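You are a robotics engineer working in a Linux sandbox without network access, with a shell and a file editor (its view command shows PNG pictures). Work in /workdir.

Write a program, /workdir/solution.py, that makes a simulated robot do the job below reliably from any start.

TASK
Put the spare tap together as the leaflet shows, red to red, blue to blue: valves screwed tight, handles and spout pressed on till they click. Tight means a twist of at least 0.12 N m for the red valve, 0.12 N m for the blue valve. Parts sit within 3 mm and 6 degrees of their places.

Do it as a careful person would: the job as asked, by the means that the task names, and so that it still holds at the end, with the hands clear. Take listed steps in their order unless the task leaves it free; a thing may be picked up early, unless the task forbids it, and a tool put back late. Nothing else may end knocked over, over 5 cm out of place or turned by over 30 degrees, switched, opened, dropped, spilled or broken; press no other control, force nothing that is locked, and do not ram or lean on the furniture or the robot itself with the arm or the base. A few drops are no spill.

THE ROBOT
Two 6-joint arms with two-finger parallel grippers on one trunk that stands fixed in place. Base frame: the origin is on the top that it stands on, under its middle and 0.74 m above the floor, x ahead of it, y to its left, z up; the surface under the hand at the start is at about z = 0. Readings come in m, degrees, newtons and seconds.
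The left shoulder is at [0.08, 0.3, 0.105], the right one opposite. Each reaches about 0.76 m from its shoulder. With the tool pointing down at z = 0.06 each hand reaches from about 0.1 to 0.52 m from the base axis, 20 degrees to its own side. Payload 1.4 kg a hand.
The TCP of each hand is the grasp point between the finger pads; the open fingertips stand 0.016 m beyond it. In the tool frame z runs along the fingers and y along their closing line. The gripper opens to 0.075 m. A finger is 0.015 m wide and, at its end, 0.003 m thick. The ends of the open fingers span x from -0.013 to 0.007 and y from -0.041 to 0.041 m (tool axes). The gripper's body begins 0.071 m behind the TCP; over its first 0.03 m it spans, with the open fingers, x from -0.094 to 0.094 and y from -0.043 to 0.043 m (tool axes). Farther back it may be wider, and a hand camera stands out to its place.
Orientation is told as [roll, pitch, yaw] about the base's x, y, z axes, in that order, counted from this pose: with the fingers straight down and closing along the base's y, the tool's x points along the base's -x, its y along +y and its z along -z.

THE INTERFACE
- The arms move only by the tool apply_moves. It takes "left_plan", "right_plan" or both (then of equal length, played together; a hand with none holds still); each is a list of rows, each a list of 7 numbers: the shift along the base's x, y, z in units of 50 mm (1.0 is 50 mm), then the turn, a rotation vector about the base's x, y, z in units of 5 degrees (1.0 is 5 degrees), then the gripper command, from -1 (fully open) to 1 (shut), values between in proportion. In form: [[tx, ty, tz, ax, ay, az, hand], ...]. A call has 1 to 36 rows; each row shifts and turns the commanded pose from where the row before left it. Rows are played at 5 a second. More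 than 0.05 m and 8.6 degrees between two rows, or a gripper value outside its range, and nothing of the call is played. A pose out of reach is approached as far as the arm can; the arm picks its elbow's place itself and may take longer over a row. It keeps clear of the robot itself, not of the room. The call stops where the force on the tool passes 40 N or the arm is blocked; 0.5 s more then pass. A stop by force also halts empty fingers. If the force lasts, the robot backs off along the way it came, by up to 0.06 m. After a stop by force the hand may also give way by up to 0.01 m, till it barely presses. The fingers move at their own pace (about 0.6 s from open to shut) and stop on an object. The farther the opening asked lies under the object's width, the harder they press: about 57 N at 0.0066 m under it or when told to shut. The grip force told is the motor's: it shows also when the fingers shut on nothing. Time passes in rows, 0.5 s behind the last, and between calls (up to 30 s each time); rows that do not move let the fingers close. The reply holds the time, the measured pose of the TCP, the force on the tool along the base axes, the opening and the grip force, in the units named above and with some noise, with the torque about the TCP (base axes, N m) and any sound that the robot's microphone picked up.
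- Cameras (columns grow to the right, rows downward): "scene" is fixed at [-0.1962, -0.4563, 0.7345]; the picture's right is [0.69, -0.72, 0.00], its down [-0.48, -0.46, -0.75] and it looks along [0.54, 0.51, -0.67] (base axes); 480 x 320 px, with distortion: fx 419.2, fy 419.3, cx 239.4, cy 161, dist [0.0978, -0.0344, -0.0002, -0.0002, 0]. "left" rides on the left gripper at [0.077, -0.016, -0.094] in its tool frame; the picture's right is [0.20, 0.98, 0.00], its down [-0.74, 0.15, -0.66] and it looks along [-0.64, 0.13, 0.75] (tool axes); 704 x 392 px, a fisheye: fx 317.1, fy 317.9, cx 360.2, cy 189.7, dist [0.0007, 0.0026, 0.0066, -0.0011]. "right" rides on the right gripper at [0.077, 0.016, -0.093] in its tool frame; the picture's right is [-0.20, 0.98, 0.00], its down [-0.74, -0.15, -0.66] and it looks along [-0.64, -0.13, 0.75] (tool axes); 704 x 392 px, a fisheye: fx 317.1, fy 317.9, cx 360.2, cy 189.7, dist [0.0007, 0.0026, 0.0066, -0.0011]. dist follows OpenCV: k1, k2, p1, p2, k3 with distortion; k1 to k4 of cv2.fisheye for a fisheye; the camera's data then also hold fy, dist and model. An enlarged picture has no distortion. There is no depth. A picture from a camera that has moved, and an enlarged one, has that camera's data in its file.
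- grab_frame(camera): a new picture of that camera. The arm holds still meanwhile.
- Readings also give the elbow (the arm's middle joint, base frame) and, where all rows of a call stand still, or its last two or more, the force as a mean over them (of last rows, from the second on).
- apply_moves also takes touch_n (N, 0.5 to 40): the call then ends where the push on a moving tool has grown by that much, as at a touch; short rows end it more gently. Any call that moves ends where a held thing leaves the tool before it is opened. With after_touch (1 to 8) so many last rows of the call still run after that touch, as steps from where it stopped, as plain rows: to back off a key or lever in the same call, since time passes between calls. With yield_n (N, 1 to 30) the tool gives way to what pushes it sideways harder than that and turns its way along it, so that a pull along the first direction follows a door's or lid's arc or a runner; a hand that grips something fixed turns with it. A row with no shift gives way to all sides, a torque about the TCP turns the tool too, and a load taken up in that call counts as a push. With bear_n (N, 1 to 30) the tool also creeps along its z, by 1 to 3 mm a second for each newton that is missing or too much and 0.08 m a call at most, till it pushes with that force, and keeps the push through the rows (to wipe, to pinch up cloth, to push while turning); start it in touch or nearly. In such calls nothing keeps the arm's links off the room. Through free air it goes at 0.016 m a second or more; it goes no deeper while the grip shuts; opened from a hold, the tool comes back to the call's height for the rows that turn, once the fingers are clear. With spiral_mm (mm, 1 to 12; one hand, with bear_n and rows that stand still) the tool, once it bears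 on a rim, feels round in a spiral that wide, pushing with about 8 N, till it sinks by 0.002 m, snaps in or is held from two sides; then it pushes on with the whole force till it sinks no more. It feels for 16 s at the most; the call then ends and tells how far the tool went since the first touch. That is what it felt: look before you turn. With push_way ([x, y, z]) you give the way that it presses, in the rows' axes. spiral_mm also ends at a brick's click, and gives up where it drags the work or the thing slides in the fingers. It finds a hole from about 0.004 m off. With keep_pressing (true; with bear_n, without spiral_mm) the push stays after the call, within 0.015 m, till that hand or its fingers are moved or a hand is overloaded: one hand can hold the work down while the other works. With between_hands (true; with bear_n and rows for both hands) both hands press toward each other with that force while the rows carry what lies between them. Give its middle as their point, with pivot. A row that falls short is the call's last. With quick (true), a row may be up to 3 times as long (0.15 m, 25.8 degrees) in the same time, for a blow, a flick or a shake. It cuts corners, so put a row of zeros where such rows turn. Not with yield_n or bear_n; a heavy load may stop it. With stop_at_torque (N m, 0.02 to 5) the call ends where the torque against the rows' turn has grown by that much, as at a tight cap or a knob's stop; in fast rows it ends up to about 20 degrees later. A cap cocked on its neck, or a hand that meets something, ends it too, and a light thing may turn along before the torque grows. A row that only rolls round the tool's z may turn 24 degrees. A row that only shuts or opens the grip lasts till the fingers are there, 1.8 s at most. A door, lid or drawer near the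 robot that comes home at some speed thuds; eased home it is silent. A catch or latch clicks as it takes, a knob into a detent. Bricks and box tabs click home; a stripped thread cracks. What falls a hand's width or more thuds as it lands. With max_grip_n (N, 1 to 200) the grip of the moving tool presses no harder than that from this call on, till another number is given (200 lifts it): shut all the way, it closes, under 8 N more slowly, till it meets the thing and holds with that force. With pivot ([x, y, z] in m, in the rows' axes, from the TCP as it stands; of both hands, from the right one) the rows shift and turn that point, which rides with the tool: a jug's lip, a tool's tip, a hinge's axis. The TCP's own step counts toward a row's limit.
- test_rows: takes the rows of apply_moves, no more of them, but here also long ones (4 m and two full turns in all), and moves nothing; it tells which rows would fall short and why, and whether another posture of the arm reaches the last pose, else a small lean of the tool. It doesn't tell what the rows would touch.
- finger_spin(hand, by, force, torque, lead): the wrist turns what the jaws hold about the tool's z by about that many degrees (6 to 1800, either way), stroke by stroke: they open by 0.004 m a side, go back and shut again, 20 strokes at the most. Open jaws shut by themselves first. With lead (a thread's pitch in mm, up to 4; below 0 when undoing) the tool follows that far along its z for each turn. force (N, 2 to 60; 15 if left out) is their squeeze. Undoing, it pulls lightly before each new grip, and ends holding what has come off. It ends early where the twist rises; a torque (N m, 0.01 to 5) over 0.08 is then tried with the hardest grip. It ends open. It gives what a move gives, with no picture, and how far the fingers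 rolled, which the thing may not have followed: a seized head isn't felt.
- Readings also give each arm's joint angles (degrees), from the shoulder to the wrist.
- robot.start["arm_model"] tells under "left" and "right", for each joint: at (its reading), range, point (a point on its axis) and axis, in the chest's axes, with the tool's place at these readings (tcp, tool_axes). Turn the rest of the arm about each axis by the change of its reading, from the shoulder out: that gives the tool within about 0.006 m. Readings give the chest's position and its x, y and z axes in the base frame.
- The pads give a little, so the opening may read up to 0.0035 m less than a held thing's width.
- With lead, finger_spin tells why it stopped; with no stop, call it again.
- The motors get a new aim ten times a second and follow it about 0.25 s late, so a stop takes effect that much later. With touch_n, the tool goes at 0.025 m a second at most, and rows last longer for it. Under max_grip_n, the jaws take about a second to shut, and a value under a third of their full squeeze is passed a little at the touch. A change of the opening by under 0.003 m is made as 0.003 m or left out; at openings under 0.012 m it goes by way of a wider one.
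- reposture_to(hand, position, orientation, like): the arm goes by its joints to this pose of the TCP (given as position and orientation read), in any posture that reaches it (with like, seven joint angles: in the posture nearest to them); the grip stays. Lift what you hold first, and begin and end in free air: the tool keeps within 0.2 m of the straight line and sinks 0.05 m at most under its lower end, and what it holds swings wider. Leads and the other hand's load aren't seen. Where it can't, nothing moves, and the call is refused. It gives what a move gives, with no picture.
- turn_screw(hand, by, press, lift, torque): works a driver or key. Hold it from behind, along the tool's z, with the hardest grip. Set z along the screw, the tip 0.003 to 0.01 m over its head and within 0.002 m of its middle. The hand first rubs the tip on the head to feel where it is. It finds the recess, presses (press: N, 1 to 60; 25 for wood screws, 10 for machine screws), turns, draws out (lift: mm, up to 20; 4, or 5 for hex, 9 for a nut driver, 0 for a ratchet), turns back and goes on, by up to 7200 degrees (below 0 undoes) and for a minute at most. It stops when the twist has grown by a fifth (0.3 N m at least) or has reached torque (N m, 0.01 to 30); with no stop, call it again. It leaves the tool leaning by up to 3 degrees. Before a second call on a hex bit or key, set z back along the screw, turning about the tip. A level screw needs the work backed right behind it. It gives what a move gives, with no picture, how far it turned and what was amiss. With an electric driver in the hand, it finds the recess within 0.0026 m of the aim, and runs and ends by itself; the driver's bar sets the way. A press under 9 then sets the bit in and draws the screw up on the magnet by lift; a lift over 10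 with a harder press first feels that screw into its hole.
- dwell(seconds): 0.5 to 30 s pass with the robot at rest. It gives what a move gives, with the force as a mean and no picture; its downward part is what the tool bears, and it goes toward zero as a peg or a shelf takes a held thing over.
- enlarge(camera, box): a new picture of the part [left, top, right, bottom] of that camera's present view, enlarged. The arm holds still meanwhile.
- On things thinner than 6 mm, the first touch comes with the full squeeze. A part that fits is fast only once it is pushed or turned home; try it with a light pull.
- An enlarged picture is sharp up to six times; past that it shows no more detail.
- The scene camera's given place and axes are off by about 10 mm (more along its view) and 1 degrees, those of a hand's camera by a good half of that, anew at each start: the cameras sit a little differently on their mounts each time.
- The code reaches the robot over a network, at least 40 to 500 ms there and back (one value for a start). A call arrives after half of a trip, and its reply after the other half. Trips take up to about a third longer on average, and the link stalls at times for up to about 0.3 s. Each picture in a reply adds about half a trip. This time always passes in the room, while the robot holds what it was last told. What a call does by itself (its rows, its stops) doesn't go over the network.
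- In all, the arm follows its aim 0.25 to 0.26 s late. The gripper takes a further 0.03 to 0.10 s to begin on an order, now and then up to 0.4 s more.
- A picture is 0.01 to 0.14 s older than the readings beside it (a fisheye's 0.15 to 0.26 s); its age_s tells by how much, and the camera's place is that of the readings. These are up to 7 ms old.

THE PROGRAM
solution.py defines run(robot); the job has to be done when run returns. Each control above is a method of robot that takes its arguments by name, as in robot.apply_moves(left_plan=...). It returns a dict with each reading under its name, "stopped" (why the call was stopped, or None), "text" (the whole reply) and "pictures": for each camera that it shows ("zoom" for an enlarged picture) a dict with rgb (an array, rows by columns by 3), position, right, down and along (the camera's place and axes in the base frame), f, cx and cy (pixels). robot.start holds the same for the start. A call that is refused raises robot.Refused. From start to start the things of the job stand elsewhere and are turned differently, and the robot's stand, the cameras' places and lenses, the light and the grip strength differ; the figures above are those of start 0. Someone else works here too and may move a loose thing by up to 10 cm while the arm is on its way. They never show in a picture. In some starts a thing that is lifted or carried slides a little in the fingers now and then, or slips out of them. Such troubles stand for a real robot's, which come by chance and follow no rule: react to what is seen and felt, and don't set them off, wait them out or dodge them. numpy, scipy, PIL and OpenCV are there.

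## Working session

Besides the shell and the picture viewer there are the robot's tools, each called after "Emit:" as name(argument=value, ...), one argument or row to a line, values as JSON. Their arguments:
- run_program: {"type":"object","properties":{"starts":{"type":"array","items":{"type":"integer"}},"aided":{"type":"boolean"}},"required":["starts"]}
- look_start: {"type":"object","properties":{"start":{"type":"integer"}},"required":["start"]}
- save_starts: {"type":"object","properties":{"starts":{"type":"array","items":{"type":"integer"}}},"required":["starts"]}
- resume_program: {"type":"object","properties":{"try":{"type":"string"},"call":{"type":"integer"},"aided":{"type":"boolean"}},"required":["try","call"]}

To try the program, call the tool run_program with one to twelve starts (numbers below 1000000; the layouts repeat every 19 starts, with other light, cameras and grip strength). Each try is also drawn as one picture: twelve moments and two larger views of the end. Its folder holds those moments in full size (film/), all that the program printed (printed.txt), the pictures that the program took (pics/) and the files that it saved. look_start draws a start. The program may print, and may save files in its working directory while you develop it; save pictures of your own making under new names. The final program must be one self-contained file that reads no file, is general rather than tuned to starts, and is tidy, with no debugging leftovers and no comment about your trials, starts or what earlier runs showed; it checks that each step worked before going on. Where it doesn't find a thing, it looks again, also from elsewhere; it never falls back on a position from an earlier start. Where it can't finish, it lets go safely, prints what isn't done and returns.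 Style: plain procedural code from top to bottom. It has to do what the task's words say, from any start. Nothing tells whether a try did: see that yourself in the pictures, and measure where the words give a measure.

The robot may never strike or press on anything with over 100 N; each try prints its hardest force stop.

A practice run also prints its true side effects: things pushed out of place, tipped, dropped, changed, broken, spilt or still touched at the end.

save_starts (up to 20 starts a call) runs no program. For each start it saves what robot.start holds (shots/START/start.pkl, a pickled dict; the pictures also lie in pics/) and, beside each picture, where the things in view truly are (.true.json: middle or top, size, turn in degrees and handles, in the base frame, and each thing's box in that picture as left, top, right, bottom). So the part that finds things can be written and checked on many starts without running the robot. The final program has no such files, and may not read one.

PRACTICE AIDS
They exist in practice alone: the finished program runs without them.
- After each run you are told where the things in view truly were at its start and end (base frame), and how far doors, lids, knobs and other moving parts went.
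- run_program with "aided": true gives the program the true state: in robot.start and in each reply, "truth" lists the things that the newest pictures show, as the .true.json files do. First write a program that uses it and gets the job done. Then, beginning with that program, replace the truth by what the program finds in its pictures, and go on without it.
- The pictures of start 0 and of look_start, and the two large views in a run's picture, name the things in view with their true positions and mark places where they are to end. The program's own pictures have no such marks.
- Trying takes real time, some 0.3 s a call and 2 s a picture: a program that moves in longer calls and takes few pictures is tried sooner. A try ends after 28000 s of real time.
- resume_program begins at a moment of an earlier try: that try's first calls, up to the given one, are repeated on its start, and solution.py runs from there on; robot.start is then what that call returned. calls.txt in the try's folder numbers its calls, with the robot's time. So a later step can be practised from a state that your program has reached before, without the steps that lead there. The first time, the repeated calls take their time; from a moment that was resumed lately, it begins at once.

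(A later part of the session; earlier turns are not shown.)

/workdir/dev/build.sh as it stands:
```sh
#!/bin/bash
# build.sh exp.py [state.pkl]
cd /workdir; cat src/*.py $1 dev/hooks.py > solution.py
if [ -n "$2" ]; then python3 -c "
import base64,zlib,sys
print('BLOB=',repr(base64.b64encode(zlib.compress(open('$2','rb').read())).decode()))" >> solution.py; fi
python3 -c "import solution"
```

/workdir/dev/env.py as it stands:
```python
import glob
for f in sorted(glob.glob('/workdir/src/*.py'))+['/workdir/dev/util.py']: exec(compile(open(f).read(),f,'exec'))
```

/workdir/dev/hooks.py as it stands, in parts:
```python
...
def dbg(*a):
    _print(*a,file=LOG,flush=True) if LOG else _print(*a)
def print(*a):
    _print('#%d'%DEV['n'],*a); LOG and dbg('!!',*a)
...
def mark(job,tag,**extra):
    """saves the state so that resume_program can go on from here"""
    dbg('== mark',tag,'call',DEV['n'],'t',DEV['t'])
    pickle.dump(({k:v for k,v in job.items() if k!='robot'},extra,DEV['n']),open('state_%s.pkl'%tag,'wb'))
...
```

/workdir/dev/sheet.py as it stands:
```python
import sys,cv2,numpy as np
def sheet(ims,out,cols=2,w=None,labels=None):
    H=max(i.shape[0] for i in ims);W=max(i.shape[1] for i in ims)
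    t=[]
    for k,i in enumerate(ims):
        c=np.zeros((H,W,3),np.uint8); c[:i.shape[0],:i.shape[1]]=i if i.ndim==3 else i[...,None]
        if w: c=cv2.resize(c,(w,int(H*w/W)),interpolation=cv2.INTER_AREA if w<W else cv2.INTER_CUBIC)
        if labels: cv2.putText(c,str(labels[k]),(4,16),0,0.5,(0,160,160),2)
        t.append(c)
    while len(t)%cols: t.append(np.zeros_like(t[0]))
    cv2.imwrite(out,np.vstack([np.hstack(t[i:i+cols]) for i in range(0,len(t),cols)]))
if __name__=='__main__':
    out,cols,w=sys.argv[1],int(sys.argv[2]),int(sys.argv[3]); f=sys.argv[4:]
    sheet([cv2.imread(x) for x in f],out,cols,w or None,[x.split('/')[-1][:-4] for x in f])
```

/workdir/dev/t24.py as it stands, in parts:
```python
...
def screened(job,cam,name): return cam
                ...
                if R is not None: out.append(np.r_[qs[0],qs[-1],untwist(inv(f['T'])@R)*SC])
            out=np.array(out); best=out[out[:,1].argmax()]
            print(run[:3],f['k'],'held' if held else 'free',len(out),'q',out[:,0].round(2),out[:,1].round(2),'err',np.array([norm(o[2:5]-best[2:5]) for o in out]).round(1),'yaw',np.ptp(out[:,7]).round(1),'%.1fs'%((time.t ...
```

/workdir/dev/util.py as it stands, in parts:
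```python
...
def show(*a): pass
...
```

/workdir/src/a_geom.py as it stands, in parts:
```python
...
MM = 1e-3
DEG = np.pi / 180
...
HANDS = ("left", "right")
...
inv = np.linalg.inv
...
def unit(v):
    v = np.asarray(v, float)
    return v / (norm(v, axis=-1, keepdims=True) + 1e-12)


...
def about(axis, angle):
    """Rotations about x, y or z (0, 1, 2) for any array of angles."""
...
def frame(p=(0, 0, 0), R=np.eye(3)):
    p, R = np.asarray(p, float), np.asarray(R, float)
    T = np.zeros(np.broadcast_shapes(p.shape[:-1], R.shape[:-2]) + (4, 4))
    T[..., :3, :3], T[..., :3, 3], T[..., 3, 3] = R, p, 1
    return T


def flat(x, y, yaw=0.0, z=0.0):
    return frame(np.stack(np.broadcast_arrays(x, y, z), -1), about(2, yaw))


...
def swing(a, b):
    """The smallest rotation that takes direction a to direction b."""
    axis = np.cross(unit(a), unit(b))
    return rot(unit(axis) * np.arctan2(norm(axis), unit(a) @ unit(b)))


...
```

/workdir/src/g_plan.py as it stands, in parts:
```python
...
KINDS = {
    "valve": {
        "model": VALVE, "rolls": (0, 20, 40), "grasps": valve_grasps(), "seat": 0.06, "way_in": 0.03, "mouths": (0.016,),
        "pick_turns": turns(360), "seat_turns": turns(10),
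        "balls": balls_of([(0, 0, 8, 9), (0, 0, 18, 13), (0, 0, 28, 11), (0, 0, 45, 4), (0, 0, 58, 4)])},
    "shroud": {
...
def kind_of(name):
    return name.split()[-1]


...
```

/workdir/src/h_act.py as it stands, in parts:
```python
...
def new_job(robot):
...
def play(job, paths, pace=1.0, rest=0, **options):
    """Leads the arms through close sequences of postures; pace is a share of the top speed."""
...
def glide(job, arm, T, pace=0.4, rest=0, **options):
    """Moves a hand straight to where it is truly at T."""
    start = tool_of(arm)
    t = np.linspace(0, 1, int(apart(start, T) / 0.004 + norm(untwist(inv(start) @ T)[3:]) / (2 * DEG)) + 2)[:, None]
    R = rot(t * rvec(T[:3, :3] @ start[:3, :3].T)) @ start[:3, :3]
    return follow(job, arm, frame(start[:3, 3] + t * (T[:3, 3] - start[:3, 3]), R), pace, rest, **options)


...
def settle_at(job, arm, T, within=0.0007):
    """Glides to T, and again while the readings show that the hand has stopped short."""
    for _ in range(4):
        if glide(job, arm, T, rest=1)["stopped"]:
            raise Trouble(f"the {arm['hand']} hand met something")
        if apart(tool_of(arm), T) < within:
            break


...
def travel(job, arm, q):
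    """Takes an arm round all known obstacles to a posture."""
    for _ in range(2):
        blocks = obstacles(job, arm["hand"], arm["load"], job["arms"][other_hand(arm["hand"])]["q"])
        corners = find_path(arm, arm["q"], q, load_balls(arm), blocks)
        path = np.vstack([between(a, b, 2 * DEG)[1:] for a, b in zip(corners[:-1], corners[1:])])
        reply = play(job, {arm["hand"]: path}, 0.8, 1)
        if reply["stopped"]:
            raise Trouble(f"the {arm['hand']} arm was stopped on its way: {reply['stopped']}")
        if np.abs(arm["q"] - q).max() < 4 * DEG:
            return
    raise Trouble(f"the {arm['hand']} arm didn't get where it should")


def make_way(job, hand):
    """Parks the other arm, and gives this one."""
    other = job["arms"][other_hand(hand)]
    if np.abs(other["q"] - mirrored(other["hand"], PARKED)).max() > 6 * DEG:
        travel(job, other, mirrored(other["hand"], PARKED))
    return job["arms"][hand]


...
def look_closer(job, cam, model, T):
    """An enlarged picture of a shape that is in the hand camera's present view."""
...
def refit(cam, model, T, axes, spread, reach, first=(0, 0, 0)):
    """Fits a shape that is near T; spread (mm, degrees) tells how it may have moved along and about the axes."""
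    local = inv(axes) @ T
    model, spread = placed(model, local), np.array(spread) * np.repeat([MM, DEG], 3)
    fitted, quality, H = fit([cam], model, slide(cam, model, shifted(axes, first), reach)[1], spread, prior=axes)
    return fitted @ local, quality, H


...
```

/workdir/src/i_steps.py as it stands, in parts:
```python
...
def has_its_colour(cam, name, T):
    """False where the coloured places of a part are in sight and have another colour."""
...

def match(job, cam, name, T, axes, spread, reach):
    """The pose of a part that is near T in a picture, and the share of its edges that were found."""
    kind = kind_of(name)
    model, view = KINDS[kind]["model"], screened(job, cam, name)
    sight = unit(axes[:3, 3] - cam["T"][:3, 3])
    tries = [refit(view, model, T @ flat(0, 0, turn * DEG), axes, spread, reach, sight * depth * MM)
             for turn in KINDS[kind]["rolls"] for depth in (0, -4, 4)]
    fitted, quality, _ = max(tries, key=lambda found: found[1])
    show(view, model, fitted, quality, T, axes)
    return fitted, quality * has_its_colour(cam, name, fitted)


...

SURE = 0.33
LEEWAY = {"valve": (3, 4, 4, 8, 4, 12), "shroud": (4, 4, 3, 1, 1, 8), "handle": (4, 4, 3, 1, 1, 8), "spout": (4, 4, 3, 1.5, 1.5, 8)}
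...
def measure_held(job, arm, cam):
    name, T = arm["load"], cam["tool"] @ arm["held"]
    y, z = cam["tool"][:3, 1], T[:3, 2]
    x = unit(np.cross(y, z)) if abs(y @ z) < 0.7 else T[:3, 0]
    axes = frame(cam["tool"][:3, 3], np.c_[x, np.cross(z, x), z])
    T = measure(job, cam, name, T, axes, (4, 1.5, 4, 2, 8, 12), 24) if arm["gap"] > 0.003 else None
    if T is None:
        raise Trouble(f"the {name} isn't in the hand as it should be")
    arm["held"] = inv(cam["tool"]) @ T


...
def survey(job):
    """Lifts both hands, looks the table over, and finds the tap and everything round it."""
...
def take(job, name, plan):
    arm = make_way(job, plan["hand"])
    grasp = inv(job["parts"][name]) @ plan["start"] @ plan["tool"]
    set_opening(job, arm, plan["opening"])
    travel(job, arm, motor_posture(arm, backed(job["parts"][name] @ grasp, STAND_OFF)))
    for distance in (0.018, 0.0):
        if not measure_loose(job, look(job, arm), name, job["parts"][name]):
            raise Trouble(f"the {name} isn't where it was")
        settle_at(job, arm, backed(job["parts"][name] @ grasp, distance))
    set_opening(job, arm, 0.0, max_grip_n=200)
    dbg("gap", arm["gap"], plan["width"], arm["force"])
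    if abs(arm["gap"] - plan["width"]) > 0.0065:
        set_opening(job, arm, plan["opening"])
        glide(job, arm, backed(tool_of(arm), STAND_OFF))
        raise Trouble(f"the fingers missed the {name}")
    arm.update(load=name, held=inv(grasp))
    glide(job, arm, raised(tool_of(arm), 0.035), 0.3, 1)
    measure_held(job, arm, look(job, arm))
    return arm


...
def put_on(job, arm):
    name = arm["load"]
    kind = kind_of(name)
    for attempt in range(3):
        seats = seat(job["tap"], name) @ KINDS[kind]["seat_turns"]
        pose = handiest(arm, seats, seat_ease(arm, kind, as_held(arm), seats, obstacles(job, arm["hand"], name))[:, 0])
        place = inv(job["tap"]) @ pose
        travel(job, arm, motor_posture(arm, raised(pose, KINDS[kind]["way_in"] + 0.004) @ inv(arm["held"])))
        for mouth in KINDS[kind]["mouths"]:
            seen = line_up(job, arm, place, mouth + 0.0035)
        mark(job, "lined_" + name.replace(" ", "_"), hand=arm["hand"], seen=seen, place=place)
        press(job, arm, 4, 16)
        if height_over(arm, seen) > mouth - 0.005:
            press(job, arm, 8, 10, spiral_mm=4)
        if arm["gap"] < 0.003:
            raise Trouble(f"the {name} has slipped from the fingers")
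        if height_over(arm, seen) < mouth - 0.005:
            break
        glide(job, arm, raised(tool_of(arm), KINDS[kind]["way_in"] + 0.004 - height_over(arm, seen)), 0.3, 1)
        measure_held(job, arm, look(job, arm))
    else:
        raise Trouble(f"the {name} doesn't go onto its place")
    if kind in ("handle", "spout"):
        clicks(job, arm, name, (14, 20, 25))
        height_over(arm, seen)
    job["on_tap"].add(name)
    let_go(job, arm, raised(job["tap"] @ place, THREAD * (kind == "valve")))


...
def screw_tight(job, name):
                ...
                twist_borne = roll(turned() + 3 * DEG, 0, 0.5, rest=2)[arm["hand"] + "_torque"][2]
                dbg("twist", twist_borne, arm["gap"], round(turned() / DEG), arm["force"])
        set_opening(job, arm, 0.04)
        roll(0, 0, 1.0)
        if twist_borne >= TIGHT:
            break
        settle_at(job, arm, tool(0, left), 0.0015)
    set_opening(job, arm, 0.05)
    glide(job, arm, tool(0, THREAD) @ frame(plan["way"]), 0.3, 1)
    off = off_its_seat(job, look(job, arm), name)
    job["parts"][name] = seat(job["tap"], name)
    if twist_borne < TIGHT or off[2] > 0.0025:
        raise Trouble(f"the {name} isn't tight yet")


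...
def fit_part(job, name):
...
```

View /workdir/v/s.png

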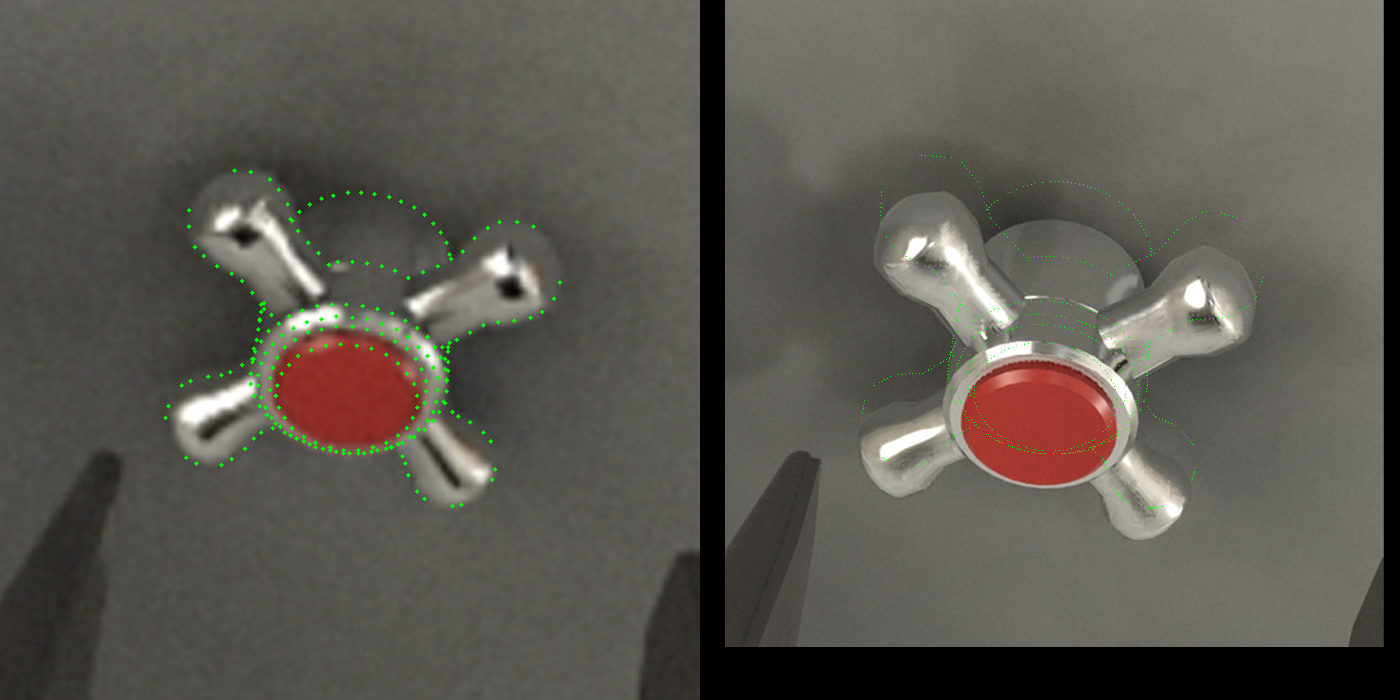

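```bash
cd /workdir && python3 - <<'E'
s=open('src/i_steps.py').read()
a=s.index('def match('); b=s.index('SURE = 0.33')
s=s[:a]+'''def match(job, cam, name, T, axes, spread, reach, rolls=(0,)):
    """The pose of a part that is near T in a picture, and the share of its edges that were found."""
    model, view = KINDS[kind_of(name)]["model"], screened(job, cam, name)
    sight = unit(axes[:3, 3] - cam["T"][:3, 3])
    tries = [refit(view, model, T @ flat(0, 0, turn * DEG), axes, spread, reach, sight * depth * MM)
             for turn in rolls for depth in (0, -4, 4)]
    fitted, quality, _ = max(tries, key=lambda found: found[1])
    show(view, model, fitted, quality, T, axes)
    return fitted, quality * has_its_colour(cam, name, fitted)


def measure(job, cam, name, T, axes, spread, reach):
    """The pose of a part that is near T, from a picture and an enlargement of it, or None if it isn't there."""
    kind = kind_of(name)
    fitted, quality = match(job, cam, name, T, axes, spread, reach, KINDS[kind]["rolls"])
    if quality < SURE:
        return None
    zoom = look_closer(job, cam, KINDS[kind]["model"], fitted)
    fitted, quality = match(job, zoom, name, fitted, fitted @ inv(T) @ axes, np.array(spread) * 0.6, 16)
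    if quality < SURE:
        return None
    if kind in ("valve", "shroud"):
        return frame(fitted[:3, 3], swing(T[:3, 2], fitted[:3, 2]) @ T[:3, :3])
    return fitted


'''+s[b:]
open('src/i_steps.py','w').write(s)
s=open('src/h_act.py').read()
s=s.replace('reply = play(job, {arm["hand"]: path}, 0.8, 1)','reply = play(job, {arm["hand"]: path}, 0.8, 3)').replace('glide(job, arm, T, rest=1)','glide(job, arm, T, rest=2)')
open('src/h_act.py','w').write(s)
E
sed -i 's/out=np.array(out); best=/if not out: print(run,f["k"],"NONE",qs); continue\n            out=np.array(out); best=/' dev/t24.py
python3 dev/t24.py handle 016_start7 017_start8 | head -14;python3 dev/t24.py shroud,valve 016_start7 017_start8 | awk '{print}' | cut -c1-130
```

```text
016 105 free 4 q [0.59 0.59 0.59 0.59] [0.54 0.54 0.54 0.53] err [0.1 0.  0.  0.1] yaw 1.4 0.7s
016 107 free 4 q [0.58 0.58 0.58 0.58] [0.35 0.34 0.38 0.37] err [0.7 2.2 0.  2.5] yaw 0.8 0.8s
016 109 free 4 q [0.59 0.59 0.59 0.59] [0.58 0.58 0.58 0.58] err [0. 0. 0. 0.] yaw 0.0 0.8s
016 111 held 4 q [0.48 0.48 0.49 0.48] [0.53 0.55 0.53 0.55] err [0.1 0.1 0.1 0. ] yaw 9.8 0.8s
016 114 held 4 q [0.54 0.54 0.55 0.54] [0.61 0.61 0.61 0.61] err [0. 0. 0. 0.] yaw 0.0 0.7s
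016 117 held 4 q [0.54 0.55 0.54 0.54] [0.63 0.63 0.63 0.63] err [0. 0. 0. 0.] yaw 0.0 0.7s
017 117 free 4 q [0.49 0.49 0.49 0.48] [0.49 0.51 0.51 0.51] err [0.1 0.  0.3 0. ] yaw 0.1 0.8s
017 120 free 4 q [0.51 0.47 0.52 0.5 ] [0.54 0.54 0.54 0.54] err [0. 0. 0. 0.] yaw 0.0 0.9s
017 122 free 4 q [0.46 0.44 0.43 0.45] [0.55 0.55 0.55 0.55] err [0. 0. 0. 0.] yaw 0.0 0.9s
017 124 free 1 q [0.45] [0.5] err [0.] yaw 0.0 0.8s
017 126 free 4 q [0.5  0.47 0.48 0.47] [0.53 0.53 0.53 0.53] err [0.  0.  0.  0.1] yaw 0.0 0.8s
017 128 free 4 q [0.48 0.48 0.48 0.48] [0.5  0.51 0.5  0.5 ] err [0. 0. 0. 0.] yaw 0.2 0.9s
017 130 held 4 q [0.47 0.47 0.47 0.46] [0.54 0.54 0.54 0.53] err [0. 0. 0. 0.] yaw 0.3 0.8s
017 133 held 4 q [0.54 0.54 0.54 0.54] [0.57 0.57 0.57 0.57] err [0. 0. 0. 0.] yaw 0.0 0.8s
016 3 free 4 q [0.73 0.72 0.72 0.73] [0.69 0.69 0.69 0.69] err [0. 0. 0. 0.] yaw 2.0 1.1s
016 5 free 4 q [0.75 0.75 0.75 0.74] [0.66 0.66 0.66 0.66] err [0. 0. 0. 0.] yaw 5.2 1.3s
016 7 free 4 q [0.78 0.78 0.78 0.78] [0.65 0.66 0.65 0.66] err [0. 0. 0. 0.] yaw 4.0 1.4s
016 9 held 4 q [0.81 0.81 0.81 0.8 ] [0.6  0.6  0.59 0.59] err [0. 0. 0. 0.] yaw 8.3 1.4s
016 12 held 4 q [0.73 0.73 0.74 0.73] [0.63 0.46 0.63 0.45] err [0.  0.2 0.  0.2] yaw 2.9 1.3s
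016 15 held 4 q [0.74 0.74 0.74 0.74] [0.63 0.63 0.62 0.63] err [0. 0. 0. 0.] yaw 5.7 1.3s
016 18 held 4 q [0.74 0.75 0.73 0.75] [0.63 0.63 0.63 0.63] err [0. 0. 0. 0.] yaw 7.7 1.4s
016 21 held 4 q [0.72 0.73 0.72 0.74] [0.63 0.63 0.63 0.63] err [0. 0. 0. 0.] yaw 5.5 1.4s
016 26 free 4 q [0.76 0.76 0.76 0.77] [0.71 0.71 0.71 0.71] err [0. 0. 0. 0.] yaw 5.9 1.2s
016 29 free 4 q [0.72 0.72 0.72 0.71] [0.69 0.7  0.69 0.7 ] err [0. 0. 0. 0.] yaw 10.7 1.1s
016 31 free 4 q [0.71 0.72 0.71 0.73] [0.68 0.52 0.68 0.51] err [0.  2.9 0.  2.9] yaw 1.7 1.4s
016 33 free 4 q [0.72 0.72 0.71 0.72] [0.56 0.56 0.56 0.53] err [0.1 0.1 0.  1. ] yaw 3.0 1.4s
016 35 held 4 q [0.64 0.65 0.64 0.65] [0.58 0.6  0.61 0.6 ] err [0.7 0.4 0.  0.2] yaw 3.9 1.3s
016 38 held 4 q [0.74 0.72 0.72 0.73] [0.7  0.58 0.69 0.69] err [0.  0.3 0.  0. ] yaw 1.9 1.3s
016 41 held 4 q [0.75 0.7  0.7  0.75] [0.69 0.57 0.57 0.7 ] err [0.  0.2 0.3 0. ] yaw 5.7 1.3s
016 44 held 4 q [0.74 0.74 0.71 0.73] [0.7 0.7 0.7 0.7] err [0. 0. 0. 0.] yaw 5.1 1.3s
016 49 free 4 q [0.69 0.68 0.68 0.69] [0.71 0.71 0.71 0.71] err [0. 0. 0. 0.] yaw 3.2 1.2s
016 52 free 4 q [0.52 0.55 0.52 0.48] [0.66 0.66 0.66 0.66] err [0. 0. 0. 0.] yaw 8.5 0.5s
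016 54 free 4 q [0.53 0.52 0.51 0.53] [0.67 0.66 0.66 0.66] err [0. 0. 0. 0.] yaw 8.5 0.5s
016 56 free 4 q [0.58 0.59 0.6  0.58] [0.65 0.65 0.65 0.65] err [0. 0. 0. 0.] yaw 10.4 0.5s
016 58 held 4 q [0.53 0.53 0.52 0.53] [0.59 0.58 0.58 0.57] err [0. 0. 0. 0.] yaw 5.5 0.5s
016 61 held 4 q [0.67 0.66 0.66 0.67] [0.67 0.66 0.66 0.67] err [0. 0. 0. 0.] yaw 3.8 0.5s
016 64 held 4 q [0.65 0.64 0.65 0.66] [0.67 0.67 0.66 0.67] err [0. 0. 0. 0.] yaw 10.6 0.5s
016 67 held 4 q [0.66 0.66 0.66 0.65] [0.66 0.66 0.66 0.66] err [0. 0. 0. 0.] yaw 10.2 0.4s
016 70 held 4 q [0.66 0.66 0.66 0.66] [0.66 0.66 0.66 0.66] err [0. 0. 0. 0.] yaw 5.0 0.4s
016 73 held 4 q [0.65 0.66 0.65 0.64] [0.63 0.64 0.63 0.64] err [0. 0. 0. 0.] yaw 6.3 0.5s
016 76 held 4 q [0.68 0.67 0.67 0.68] [0.66 0.66 0.66 0.67] err [0. 0. 0. 0.] yaw 6.5 0.5s
016 79 free 4 q [0.51 0.49 0.51 0.51] [0.69 0.69 0.69 0.69] err [0.  0.  0.1 0. ] yaw 2.9 0.4s
016 81 free 4 q [0.48 0.46 0.55 0.53] [0.7 0.7 0.7 0.7] err [0. 0. 0. 0.] yaw 2.7 0.6s
016 83 free 4 q [0.57 0.56 0.56 0.55] [0.71 0.71 0.71 0.7 ] err [0. 0. 0. 0.] yaw 5.6 0.5s
016 85 held 4 q [0.44 0.44 0.45 0.46] [0.49 0.49 0.49 0.49] err [0. 0. 0. 0.] yaw 4.7 0.5s
016 88 held 4 q [0.71 0.69 0.72 0.69] [0.74 0.74 0.74 0.73] err [0. 0. 0. 0.] yaw 5.0 0.5s
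016 91 held 4 q [0.67 0.65 0.69 0.69] [0.73 0.73 0.73 0.72] err [0. 0. 0. 0.] yaw 8.5 0.5s
016 94 held 4 q [0.68 0.69 0.65 0.65] [0.73 0.73 0.73 0.73] err [0. 0. 0. 0.] yaw 4.4 0.5s
016 97 held 4 q [0.7  0.7  0.67 0.68] [0.68 0.68 0.68 0.68] err [0. 0. 0. 0.] yaw 3.9 0.5s
016 100 held 4 q [0.62 0.59 0.64 0.68] [0.66 0.69 0.66 0.65] err [0.  0.  0.  0.1] yaw 2.8 0.5s
016 103 held 4 q [0.64 0.68 0.66 0.65] [0.7 0.7 0.7 0.7] err [0. 0. 0. 0.] yaw 3.0 0.5s
017 20 free 4 q [0.73 0.73 0.73 0.73] [0.7 0.7 0.7 0.7] err [0.  0.1 0.  0. ] yaw 4.7 1.5s
017 23 free 4 q [0.69 0.68 0.68 0.68] [0.68 0.68 0.68 0.69] err [0. 0. 0. 0.] yaw 4.2 1.3s
017 25 free 4 q [0.73 0.72 0.73 0.73] [0.71 0.71 0.71 0.71] err [0. 0. 0. 0.] yaw 4.8 1.5s
017 27 free 4 q [0.74 0.74 0.74 0.74] [0.73 0.73 0.73 0.73] err [0. 0. 0. 0.] yaw 3.6 1.6s
017 29 held 4 q [0.73 0.73 0.73 0.73] [0.72 0.71 0.72 0.72] err [0. 0. 0. 0.] yaw 6.6 1.5s
017 31 held 4 q [0.7  0.7  0.71 0.7 ] [0.7 0.7 0.7 0.7] err [0. 0. 0. 0.] yaw 6.8 1.4s
017 33 free 4 q [0.7 0.7 0.7 0.7] [0.67 0.67 0.68 0.68] err [0. 0. 0. 0.] yaw 2.9 1.4s
017 35 free 4 q [0.73 0.73 0.74 0.73] [0.7  0.71 0.71 0.71] err [0. 0. 0. 0.] yaw 6.2 1.5s
017 37 free 4 q [0.72 0.72 0.72 0.73] [0.69 0.69 0.69 0.69] err [0. 0. 0. 0.] yaw 4.1 1.7s
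017 39 held 4 q [0.7 0.7 0.7 0.7] [0.66 0.67 0.67 0.67] err [0. 0. 0. 0.] yaw 8.0 1.5s
017 42 held 4 q [0.67 0.67 0.67 0.67] [0.68 0.68 0.68 0.68] err [0.2 0.  0.2 0.2] yaw 4.0 1.5s
017 45 held 4 q [0.68 0.68 0.68 0.68] [0.68 0.68 0.67 0.67] err [0. 0. 0. 0.] yaw 12.4 1.5s
017 50 free 4 q [0.69 0.69 0.68 0.69] [0.71 0.71 0.71 0.71] err [0. 0. 0. 0.] yaw 5.2 1.3s
017 53 free 4 q [0.58 0.6  0.62 0.61] [0.69 0.68 0.68 0.68] err [0.  0.  0.1 0.1] yaw 6.8 0.5s
017 56 free 4 q [0.59 0.6  0.59 0.6 ] [0.74 0.75 0.75 0.75] err [0. 0. 0. 0.] yaw 13.6 0.6s
017 58 free 4 q [0.57 0.57 0.57 0.57] [0.69 0.69 0.69 0.68] err [0. 0. 0. 0.] yaw 8.6 0.6s
017 60 held 4 q [0.52 0.51 0.52 0.5 ] [0.53 0.53 0.53 0.53] err [0. 0. 0. 0.] yaw 7.4 0.5s
017 63 held 4 q [0.65 0.64 0.59 0.6 ] [0.65 0.66 0.65 0.65] err [0. 0. 0. 0.] yaw 11.5 0.5s
017 66 held 4 q [0.68 0.67 0.68 0.69] [0.66 0.66 0.66 0.66] err [0. 0. 0. 0.] yaw 9.8 0.5s
017 69 held 4 q [0.68 0.68 0.66 0.68] [0.66 0.65 0.66 0.66] err [0. 0. 0. 0.] yaw 3.9 0.5s
017 72 held 4 q [0.63 0.66 0.65 0.64] [0.68 0.68 0.68 0.68] err [0. 0. 0. 0.] yaw 7.3 0.5s
017 75 held 4 q [0.66 0.68 0.6  0.67] [0.7 0.7 0.7 0.7] err [0. 0. 0. 0.] yaw 9.5 0.5s
017 79 free 4 q [0.71 0.69 0.7  0.71] [0.75 0.75 0.75 0.75] err [0. 0. 0. 0.] yaw 5.5 0.4s
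017 83 free 4 q [0.69 0.68 0.69 0.67] [0.74 0.74 0.75 0.74] err [0.  0.1 0.  0.1] yaw 6.6 0.4s
017 85 free 4 q [0.58 0.52 0.51 0.5 ] [0.66 0.66 0.66 0.66] err [0. 0. 0. 0.] yaw 6.2 0.5s
017 88 free 4 q [0.6  0.58 0.6  0.59] [0.69 0.69 0.69 0.69] err [0. 0. 0. 0.] yaw 3.5 0.6s
017 90 free 4 q [0.59 0.57 0.57 0.58] [0.69 0.69 0.69 0.69] err [0. 0. 0. 0.] yaw 7.6 0.7s
017 92 held 4 q [0.51 0.5  0.49 0.5 ] [0.55 0.55 0.56 0.55] err [0. 0. 0. 0.] yaw 4.2 0.5s
017 95 held 4 q [0.73 0.73 0.72 0.7 ] [0.76 0.78 0.75 0.79] err [0. 0. 0. 0.] yaw 1.3 0.5s
017 98 held 4 q [0.69 0.7  0.72 0.72] [0.8  0.8  0.8  0.78] err [0. 0. 0. 0.] yaw 4.0 0.5s
017 101 held 4 q [0.71 0.7  0.72 0.72] [0.76 0.78 0.76 0.76] err [0. 0. 0. 0.] yaw 5.4 0.5s
017 104 held 4 q [0.67 0.67 0.68 0.68] [0.77 0.75 0.76 0.78] err [0. 0. 0. 0.] yaw 8.4 0.6s
017 107 held 4 q [0.69 0.68 0.68 0.68] [0.77 0.77 0.77 0.77] err [0. 0. 0. 0.] yaw 2.0 0.6s
017 110 held 4 q [0.69 0.68 0.68 0.7 ] [0.77 0.77 0.78 0.77] err [0. 0. 0. 0.] yaw 8.2 0.6s
017 114 free 4 q [0.67 0.69 0.69 0.7 ] [0.55 0.75 0.74 0.74] err [3.1 0.  0.1 0. ] yaw 7.7 0.5s
```

```bash
cd /workdir && python3 - <<'E'
s=open('src/i_steps.py').read()
s=s.replace('''    tries = [refit(view, model, T @ flat(0, 0, turn * DEG), axes, spread, reach, sight * depth * MM)
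             for turn in rolls for depth in (0, -4, 4)]
    fitted, quality, _ = max(tries, key=lambda found: found[1])
''','''    tries = []
    for depths in ((0, -4, 4), (-2, 2, -7, 7)):
        tries += [refit(view, model, T @ flat(0, 0, turn * DEG), axes, spread, reach, sight * depth * MM) for turn in rolls for depth in depths]
        fitted, quality, _ = max(tries, key=lambda found: found[1])
        if quality > 0.5 or quality < 0.2:
            break
''')
s=s.replace('''    T = measure(job, cam, name, T, axes, (4, 1.5, 4, 2, 8, 12), 24) if arm["gap"] > 0.003 else None
''','''    if kind_of(name) == "handle":
        T = frame(T[:3, 3], axes[:3, :3] @ about(2, -45 * DEG))
    T = measure(job, cam, name, T, axes, (4, 1.5, 4, 2, 8, 12), 24) if arm["gap"] > 0.003 else None
''')
s=s.replace('0.035), 0.3, 1)','0.035), 0.3, 2)').replace('seen)), 0.3, 1)','seen)), 0.3, 2)').replace('frame(plan["way"]), 0.3, 1)','frame(plan["way"]), 0.3, 2)')
open('src/i_steps.py','w').write(s)
E
cat > dev/exp7.py <<'E'


def run(robot):
    job=new_job(robot); survey(job); job['done']=[]
    dbg({k:(T[:3,3]*1e3).round() for k,T in job['parts'].items()})
    mark(job,'spout')
    print(fit_part(job,'spout'))
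    for h in HANDS: make_way(job,h)
E
dev/build.sh dev/exp7.py
```

```text
(no output)
```

Emit:
run_program(
  starts=[7,8],
  aided=true,
)

```text
start 7: the program ran to its end; ended at 107 s after 70 calls; force stops 0; side effects: mixer spout is still touched; picture: runs/018_start7/film.png
truly, at the start (base frame, m): valve shroud middle [0.154, 0.21, 0.014], turned -95.0 degrees; valve shroud middle [0.222, 0.313, 0.014], turned 171.0 degrees; red valve middle [0.229, -0.169, 0.013], turned -93.0 degrees; red cross handle middle [0.564, 0.314, 0.014], turned 150.0 degrees; blue valve middle [0.209, -0.047, 0.011], turned 172.0 degrees; blue cross handle middle [0.383, -0.042, 0.014], turned 135.0 degrees; swan spout middle [0.368, -0.153, 0.089], turned -97.0 degrees; valve holder middle [0.415, -0.23, 0.014], turned -93.0 degrees; filter spout middle [0.387, 0.448, 0.085], turned -30.0 degrees; spout holder middle [0.36, 0.48, 0.013], turned -90.0 degrees; hose connector middle [0.32, 0.48, 0.036], turned -90.0 degrees; flow knob middle [0.23, 0.48, 0.011], turned -90.0 degrees; filter housing middle [0.425, 0.585, 0.051], turned -90.0 degrees; filter housing middle [0.33, 0.585, 0.051], turned -90.0 degrees; tap leaflet middle [0.583, -0.019, 0.133], turned -92.0 degrees; filter housing middle [0.235, 0.585, 0.051], turned -90.0 degrees
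truly, at the end (base frame, m): valve shroud middle [0.154, 0.21, 0.014], turned -95.0 degrees; valve shroud middle [0.222, 0.313, 0.014], turned 171.0 degrees; red valve middle [0.229, -0.169, 0.013], turned -93.0 degrees; red cross handle middle [0.564, 0.314, 0.014], turned 150.0 degrees; blue valve middle [0.209, -0.047, 0.011], turned 172.0 degrees; blue cross handle middle [0.383, -0.042, 0.014], turned 135.0 degrees; swan spout middle [0.243, 0.44, 0.29], turned 12.0 degrees; filter spout middle [0.387, 0.448, 0.085], turned -30.0 degrees; hose connector middle [0.32, 0.48, 0.036], turned -90.0 degrees; flow knob middle [0.23, 0.48, 0.011], turned -90.0 degrees; filter housing middle [0.235, 0.585, 0.051], turned -90.0 degrees; spout holder middle [0.36, 0.48, 0.013], turned -90.0 degrees; filter housing middle [0.33, 0.585, 0.051], turned -90.0 degrees; filter housing middle [0.425, 0.585, 0.051], turned -90.0 degrees; valve holder middle [0.415, -0.229, 0.014], turned -93.0 degrees
#68 spout: the spout can't be lined up with its place
#68 spout: the spout can't be put there as it is held
#68 spout: the spout can't be put there as it is held
#68 spout: the spout can't be put there as it is held
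#68 spout: the spout can't be put there as it is held
#68 spout: the spout can't be put there as it is held
#68 spout: the spout can't be put there as it is held
#68 spout: the spout can't be put there as it is held
#68 False

start 8: the program ran to its end; ended at 85 s after 50 calls; force stops 0; side effects: mixer spout is still touched; picture: runs/018_start8/film.png
truly, at the start (base frame, m): valve shroud middle [0.396, -0.043, 0.014], turned 158.0 degrees; valve shroud middle [0.397, 0.107, 0.014], turned 74.0 degrees; red valve middle [0.367, -0.193, 0.013], turned -130.0 degrees; red cross handle middle [0.112, 0.112, 0.014], turned 128.0 degrees; blue valve middle [0.435, -0.228, 0.013], turned 168.0 degrees; blue cross handle middle [0.206, -0.002, 0.014], turned -107.0 degrees; swan spout middle [0.263, -0.351, 0.089], turned -80.0 degrees; filter spout middle [0.387, 0.348, 0.085], turned -30.0 degrees; valve holder middle [0.331, -0.41, 0.014], turned -76.0 degrees; hose connector middle [0.32, 0.38, 0.036], turned -90.0 degrees; spout holder middle [0.36, 0.38, 0.013], turned -90.0 degrees; flow knob middle [0.23, 0.38, 0.011], turned -90.0 degrees; tap leaflet middle [0.6, -0.105, 0.133], turned -88.0 degrees; filter housing middle [0.425, 0.485, 0.051], turned -90.0 degrees; filter housing middle [0.33, 0.485, 0.051], turned -90.0 degrees; filter housing middle [0.235, 0.485, 0.051], turned -90.0 degrees
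truly, at the end (base frame, m): valve shroud middle [0.396, -0.043, 0.014], turned 158.0 degrees; valve shroud middle [0.397, 0.107, 0.014], turned 74.0 degrees; red valve middle [0.367, -0.193, 0.013], turned -130.0 degrees; red cross handle middle [0.112, 0.112, 0.014], turned 128.0 degrees; blue valve middle [0.435, -0.228, 0.013], turned 168.0 degrees; blue cross handle middle [0.206, -0.002, 0.014], turned -107.0 degrees; swan spout middle [0.288, -0.39, 0.326], turned 94.0 degrees; filter housing middle [0.235, 0.485, 0.051], turned -90.0 degrees; filter spout middle [0.387, 0.348, 0.085], turned -30.0 degrees; filter housing middle [0.33, 0.485, 0.051], turned -90.0 degrees; hose connector middle [0.32, 0.38, 0.036], turned -90.0 degrees; flow knob middle [0.23, 0.38, 0.011], turned -90.0 degrees; valve holder middle [0.33, -0.409, 0.014], turned -75.0 degrees; spout holder middle [0.36, 0.38, 0.013], turned -90.0 degrees; filter housing middle [0.425, 0.485, 0.051], turned -90.0 degrees
#35 spout: the spout isn't in the hand as it should be
#37 spout: the spout isn't in the hand as it should be
#39 spout: the spout isn't in the hand as it should be
#41 spout: the spout isn't in the hand as it should be
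#43 spout: the spout isn't in the hand as it should be
#45 spout: the spout isn't in the hand as it should be
#47 spout: the spout isn't in the hand as it should be
#49 spout: the spout isn't in the hand as it should be
#49 False
```

```bash
cd /workdir && cut -c1-200 runs/018_start7/log.txt | head -50; cut -c1-200 runs/018_start8/log.txt | head -24;  python3 dev/sheet.py v/s.png 4 480 $(ls runs/018_start7/d*spout* | sed -n '3,10p') $(ls runs/018_start8/d*spout* | sed -n '5,8p')
```

```text
{'spout': array([ 410., -151.,   27.]), 'blue valve': array([205., -76.,  15.]), 'red valve': array([ 220., -133.,   15.]), 'blue handle': array([371., -35.,   0.]), 'red handle': array([545., 319.,  
== mark spout call 16 t 17.0
   d001 fit tap q=0.68 n=395 moved [ 0.3  3.2  2.6  0.4  1.1 -0.3]
   d002 fit spout q=0.58 n=155 moved [-1.3 -1.8  0.6 -1.  -0.4 -1.4]
   d003 fit spout q=0.62 n=374 moved [ 0.2  1.8 -0.2  1.   0.3  0.8]
spout {'opening': 0.046, 'width': 0.018, 'cost': 0.0625, 'seats': True, 'score': 1.9375, 'hand': 'left', 'to_seat': True} [-0.87  0.   -0.5 ] [ 0.28 -0.02  0.08]
   d004 fit spout q=0.65 n=278 moved [-1.3  4.8  1.1  0.9 -2.   1.4]
   d005 fit spout q=0.66 n=357 moved [ 0.8  3.1  1.6  0.8  0.3 -0.3]
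   d006 fit spout q=0.63 n=302 moved [ 0.7 -2.  -2.   0.5 -0.6 -0.4]
   d007 fit spout q=0.64 n=397 moved [ 0.   0.1 -0.2  0.3  0.3  0.2]
gap 0.0169 0.018 [-0.6  0.9  0. ]
   d008 fit spout q=0.61 n=272 moved [ 0.5 -0.2  4.7  0.9  0.   0.5]
   d009 fit spout q=0.61 n=370 moved [ 1.9  1.  -0.1 -0.5  1.7 -2. ]
   d010 fit tap q=0.70 n=231 moved [-3.4 -4.6  3.2 -1.1  2.  -0.1]
   d011 fit spout q=0.55 n=274 moved [-1.4 -1.1  0.2  0.4 -0.9  0.9]
   d012 fit spout q=0.54 n=377 moved [-0.8  0.3  0.  -0.3  0.5  0.7]
miss [-1.18 -5.98  3.19 -1.16  1.93  1.9 ]
   d013 fit tap q=0.70 n=217 moved [-2.9 -3.   0.4 -0.5  2.   0.6]
   d014 fit spout q=0.57 n=276 moved [ 0.6 -0.5 -0.1  0.3 -0.5 -0.5]
   d015 fit spout q=0.55 n=374 moved [ 0.4  0.8 -0.1 -0.5  1.3 -0.7]
miss [-1.28 -1.11  1.03 -0.8   0.61 -1.51]
   d016 fit tap q=0.66 n=231 moved [ 0.   6.6  2.5  0.2  1.2 -0.6]
   d017 fit spout q=0.57 n=278 moved [-0.3 -0.8  0.1  0.6 -1.2  0.5]
   d018 fit spout q=0.54 n=376 moved [-1.   0.4  0.  -0.3 -0.   1.1]
miss [ 1.08  7.58 -2.02  1.83 -0.55  3.25]
   d019 fit tap q=0.69 n=224 moved [-2.9 -2.8 -0.4 -0.4  1.6  0.7]
   d020 fit spout q=0.57 n=274 moved [ 1.  -0.2 -0.1  0.2 -0.  -1.1]
   d021 fit spout q=0.54 n=372 moved [ 0.9  0.9 -0.2 -0.5  1.2 -1. ]
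miss [-1.79 -6.01  3.45 -1.68  0.44 -3.3 ]
   d022 fit tap q=0.67 n=231 moved [-1.9  0.7  1.3 -0.2  1.1  0.2]
   d023 fit spout q=0.58 n=288 moved [-5.9 -0.9 -2.6 -0.6 -1.3  3. ]
   d024 fit spout q=0.54 n=379 moved [ 3.3 -0.2  2.7  0.8  0.5 -0.7]
miss [ 0.    0.17 -1.46  1.02 -0.2   2.85]
   d025 fit tap q=0.71 n=219 moved [-2.9 -3.5 -0.6 -0.3  1.2  0.5]
   d026 fit spout q=0.58 n=277 moved [ 1.4 -0.2 -0.1  0.2 -0.4 -0.9]
   d027 fit spout q=0.52 n=372 moved [-0.2  0.5 -0.  -0.2  0.2  0. ]
miss [-0.66 -2.03  1.73 -0.05  0.25 -1.25]
!! spout: the spout can't be lined up with its place
!! spout: the spout can't be put there as it is held
!! spout: the spout can't be put there as it is held
!! spout: the spout can't be put there as it is held
!! spout: the spout can't be put there as it is held
!! spout: the spout can't be put there as it is held
!! spout: the spout can't be put there as it is held
!! spout: the spout can't be put there as it is held
!! False
{'spout': array([ 314., -345.,   27.]), 'red valve': array([ 389., -172.,   15.]), 'blue valve': array([ 472., -249.,   15.]), 'blue handle': array([211.,  -3.,  -0.]), 'red handle': array([118., 111.
== mark spout call 16 t 17.9
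   d001 fit tap q=0.72 n=169 moved [-0.   0.3  0.   0.9  0.4 -0. ]
   d002 fit spout q=0.58 n=156 moved [ 1.4  0.4  0.7 -0.5  0.9 -0.6]
   d003 fit spout q=0.61 n=424 moved [ 0.2  0.3  1.2  0.5 -0.2 -0. ]
spout {'opening': 0.046, 'width': 0.018, 'cost': 0.7, 'seats': True, 'score': 1.3, 'hand': 'right', 'to_seat': True} [-0.42 -0.04 -0.91] [ 0.29 -0.12  0.08]
   d004 fit spout q=0.55 n=137 moved [-10.   -3.3  -0.8   0.1  -1.4  -0.3]
   d005 fit spout q=0.58 n=200 moved [ 3.8  0.3  0.9 -0.  -0.5  0.2]
   d006 fit spout q=0.54 n=151 moved [ 1.8  1.2  0.5 -0.4  0.5 -0.6]
   d007 fit spout q=0.58 n=193 moved [1.4 0.3 0.6 0.2 1.1 0.7]
gap 0.0174 0.018 [0.1 0.7 0.1]
   d008 fit spout q=0.23 n=173 moved [-3.1  3.3 -0.5  0.6 -2.8  1.1]
!! spout: the spout isn't in the hand as it should be
   d009 fit spout q=0.22 n=176 moved [ 2.9  3.  -2.8 -2.1 -3.7  2.5]
!! spout: the spout isn't in the hand as it should be
   d010 fit spout q=0.19 n=155 moved [-1.3  3.2  4.8 -1.6 -1.6  3. ]
!! spout: the spout isn't in the hand as it should be
   d011 fit spout q=0.23 n=182 moved [ 3.7  3.2 -2.1 -1.  -3.2  1.8]
!! spout: the spout isn't in the hand as it should be
   d012 fit spout q=0.25 n=181 moved [-2.1  4.2  0.8 -1.  -3.9  2.2]
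!! spout: the spout isn't in the hand as it should be
   d013 fit spout q=0.23 n=181 moved [-2.8  4.1  1.2 -1.  -4.8  1.8]
!! spout: the spout isn't in the hand as it should be
   d014 fit spout q=0.22 n=185 moved [ 3.1  3.4 -1.9 -0.7 -1.7  2.1]
```

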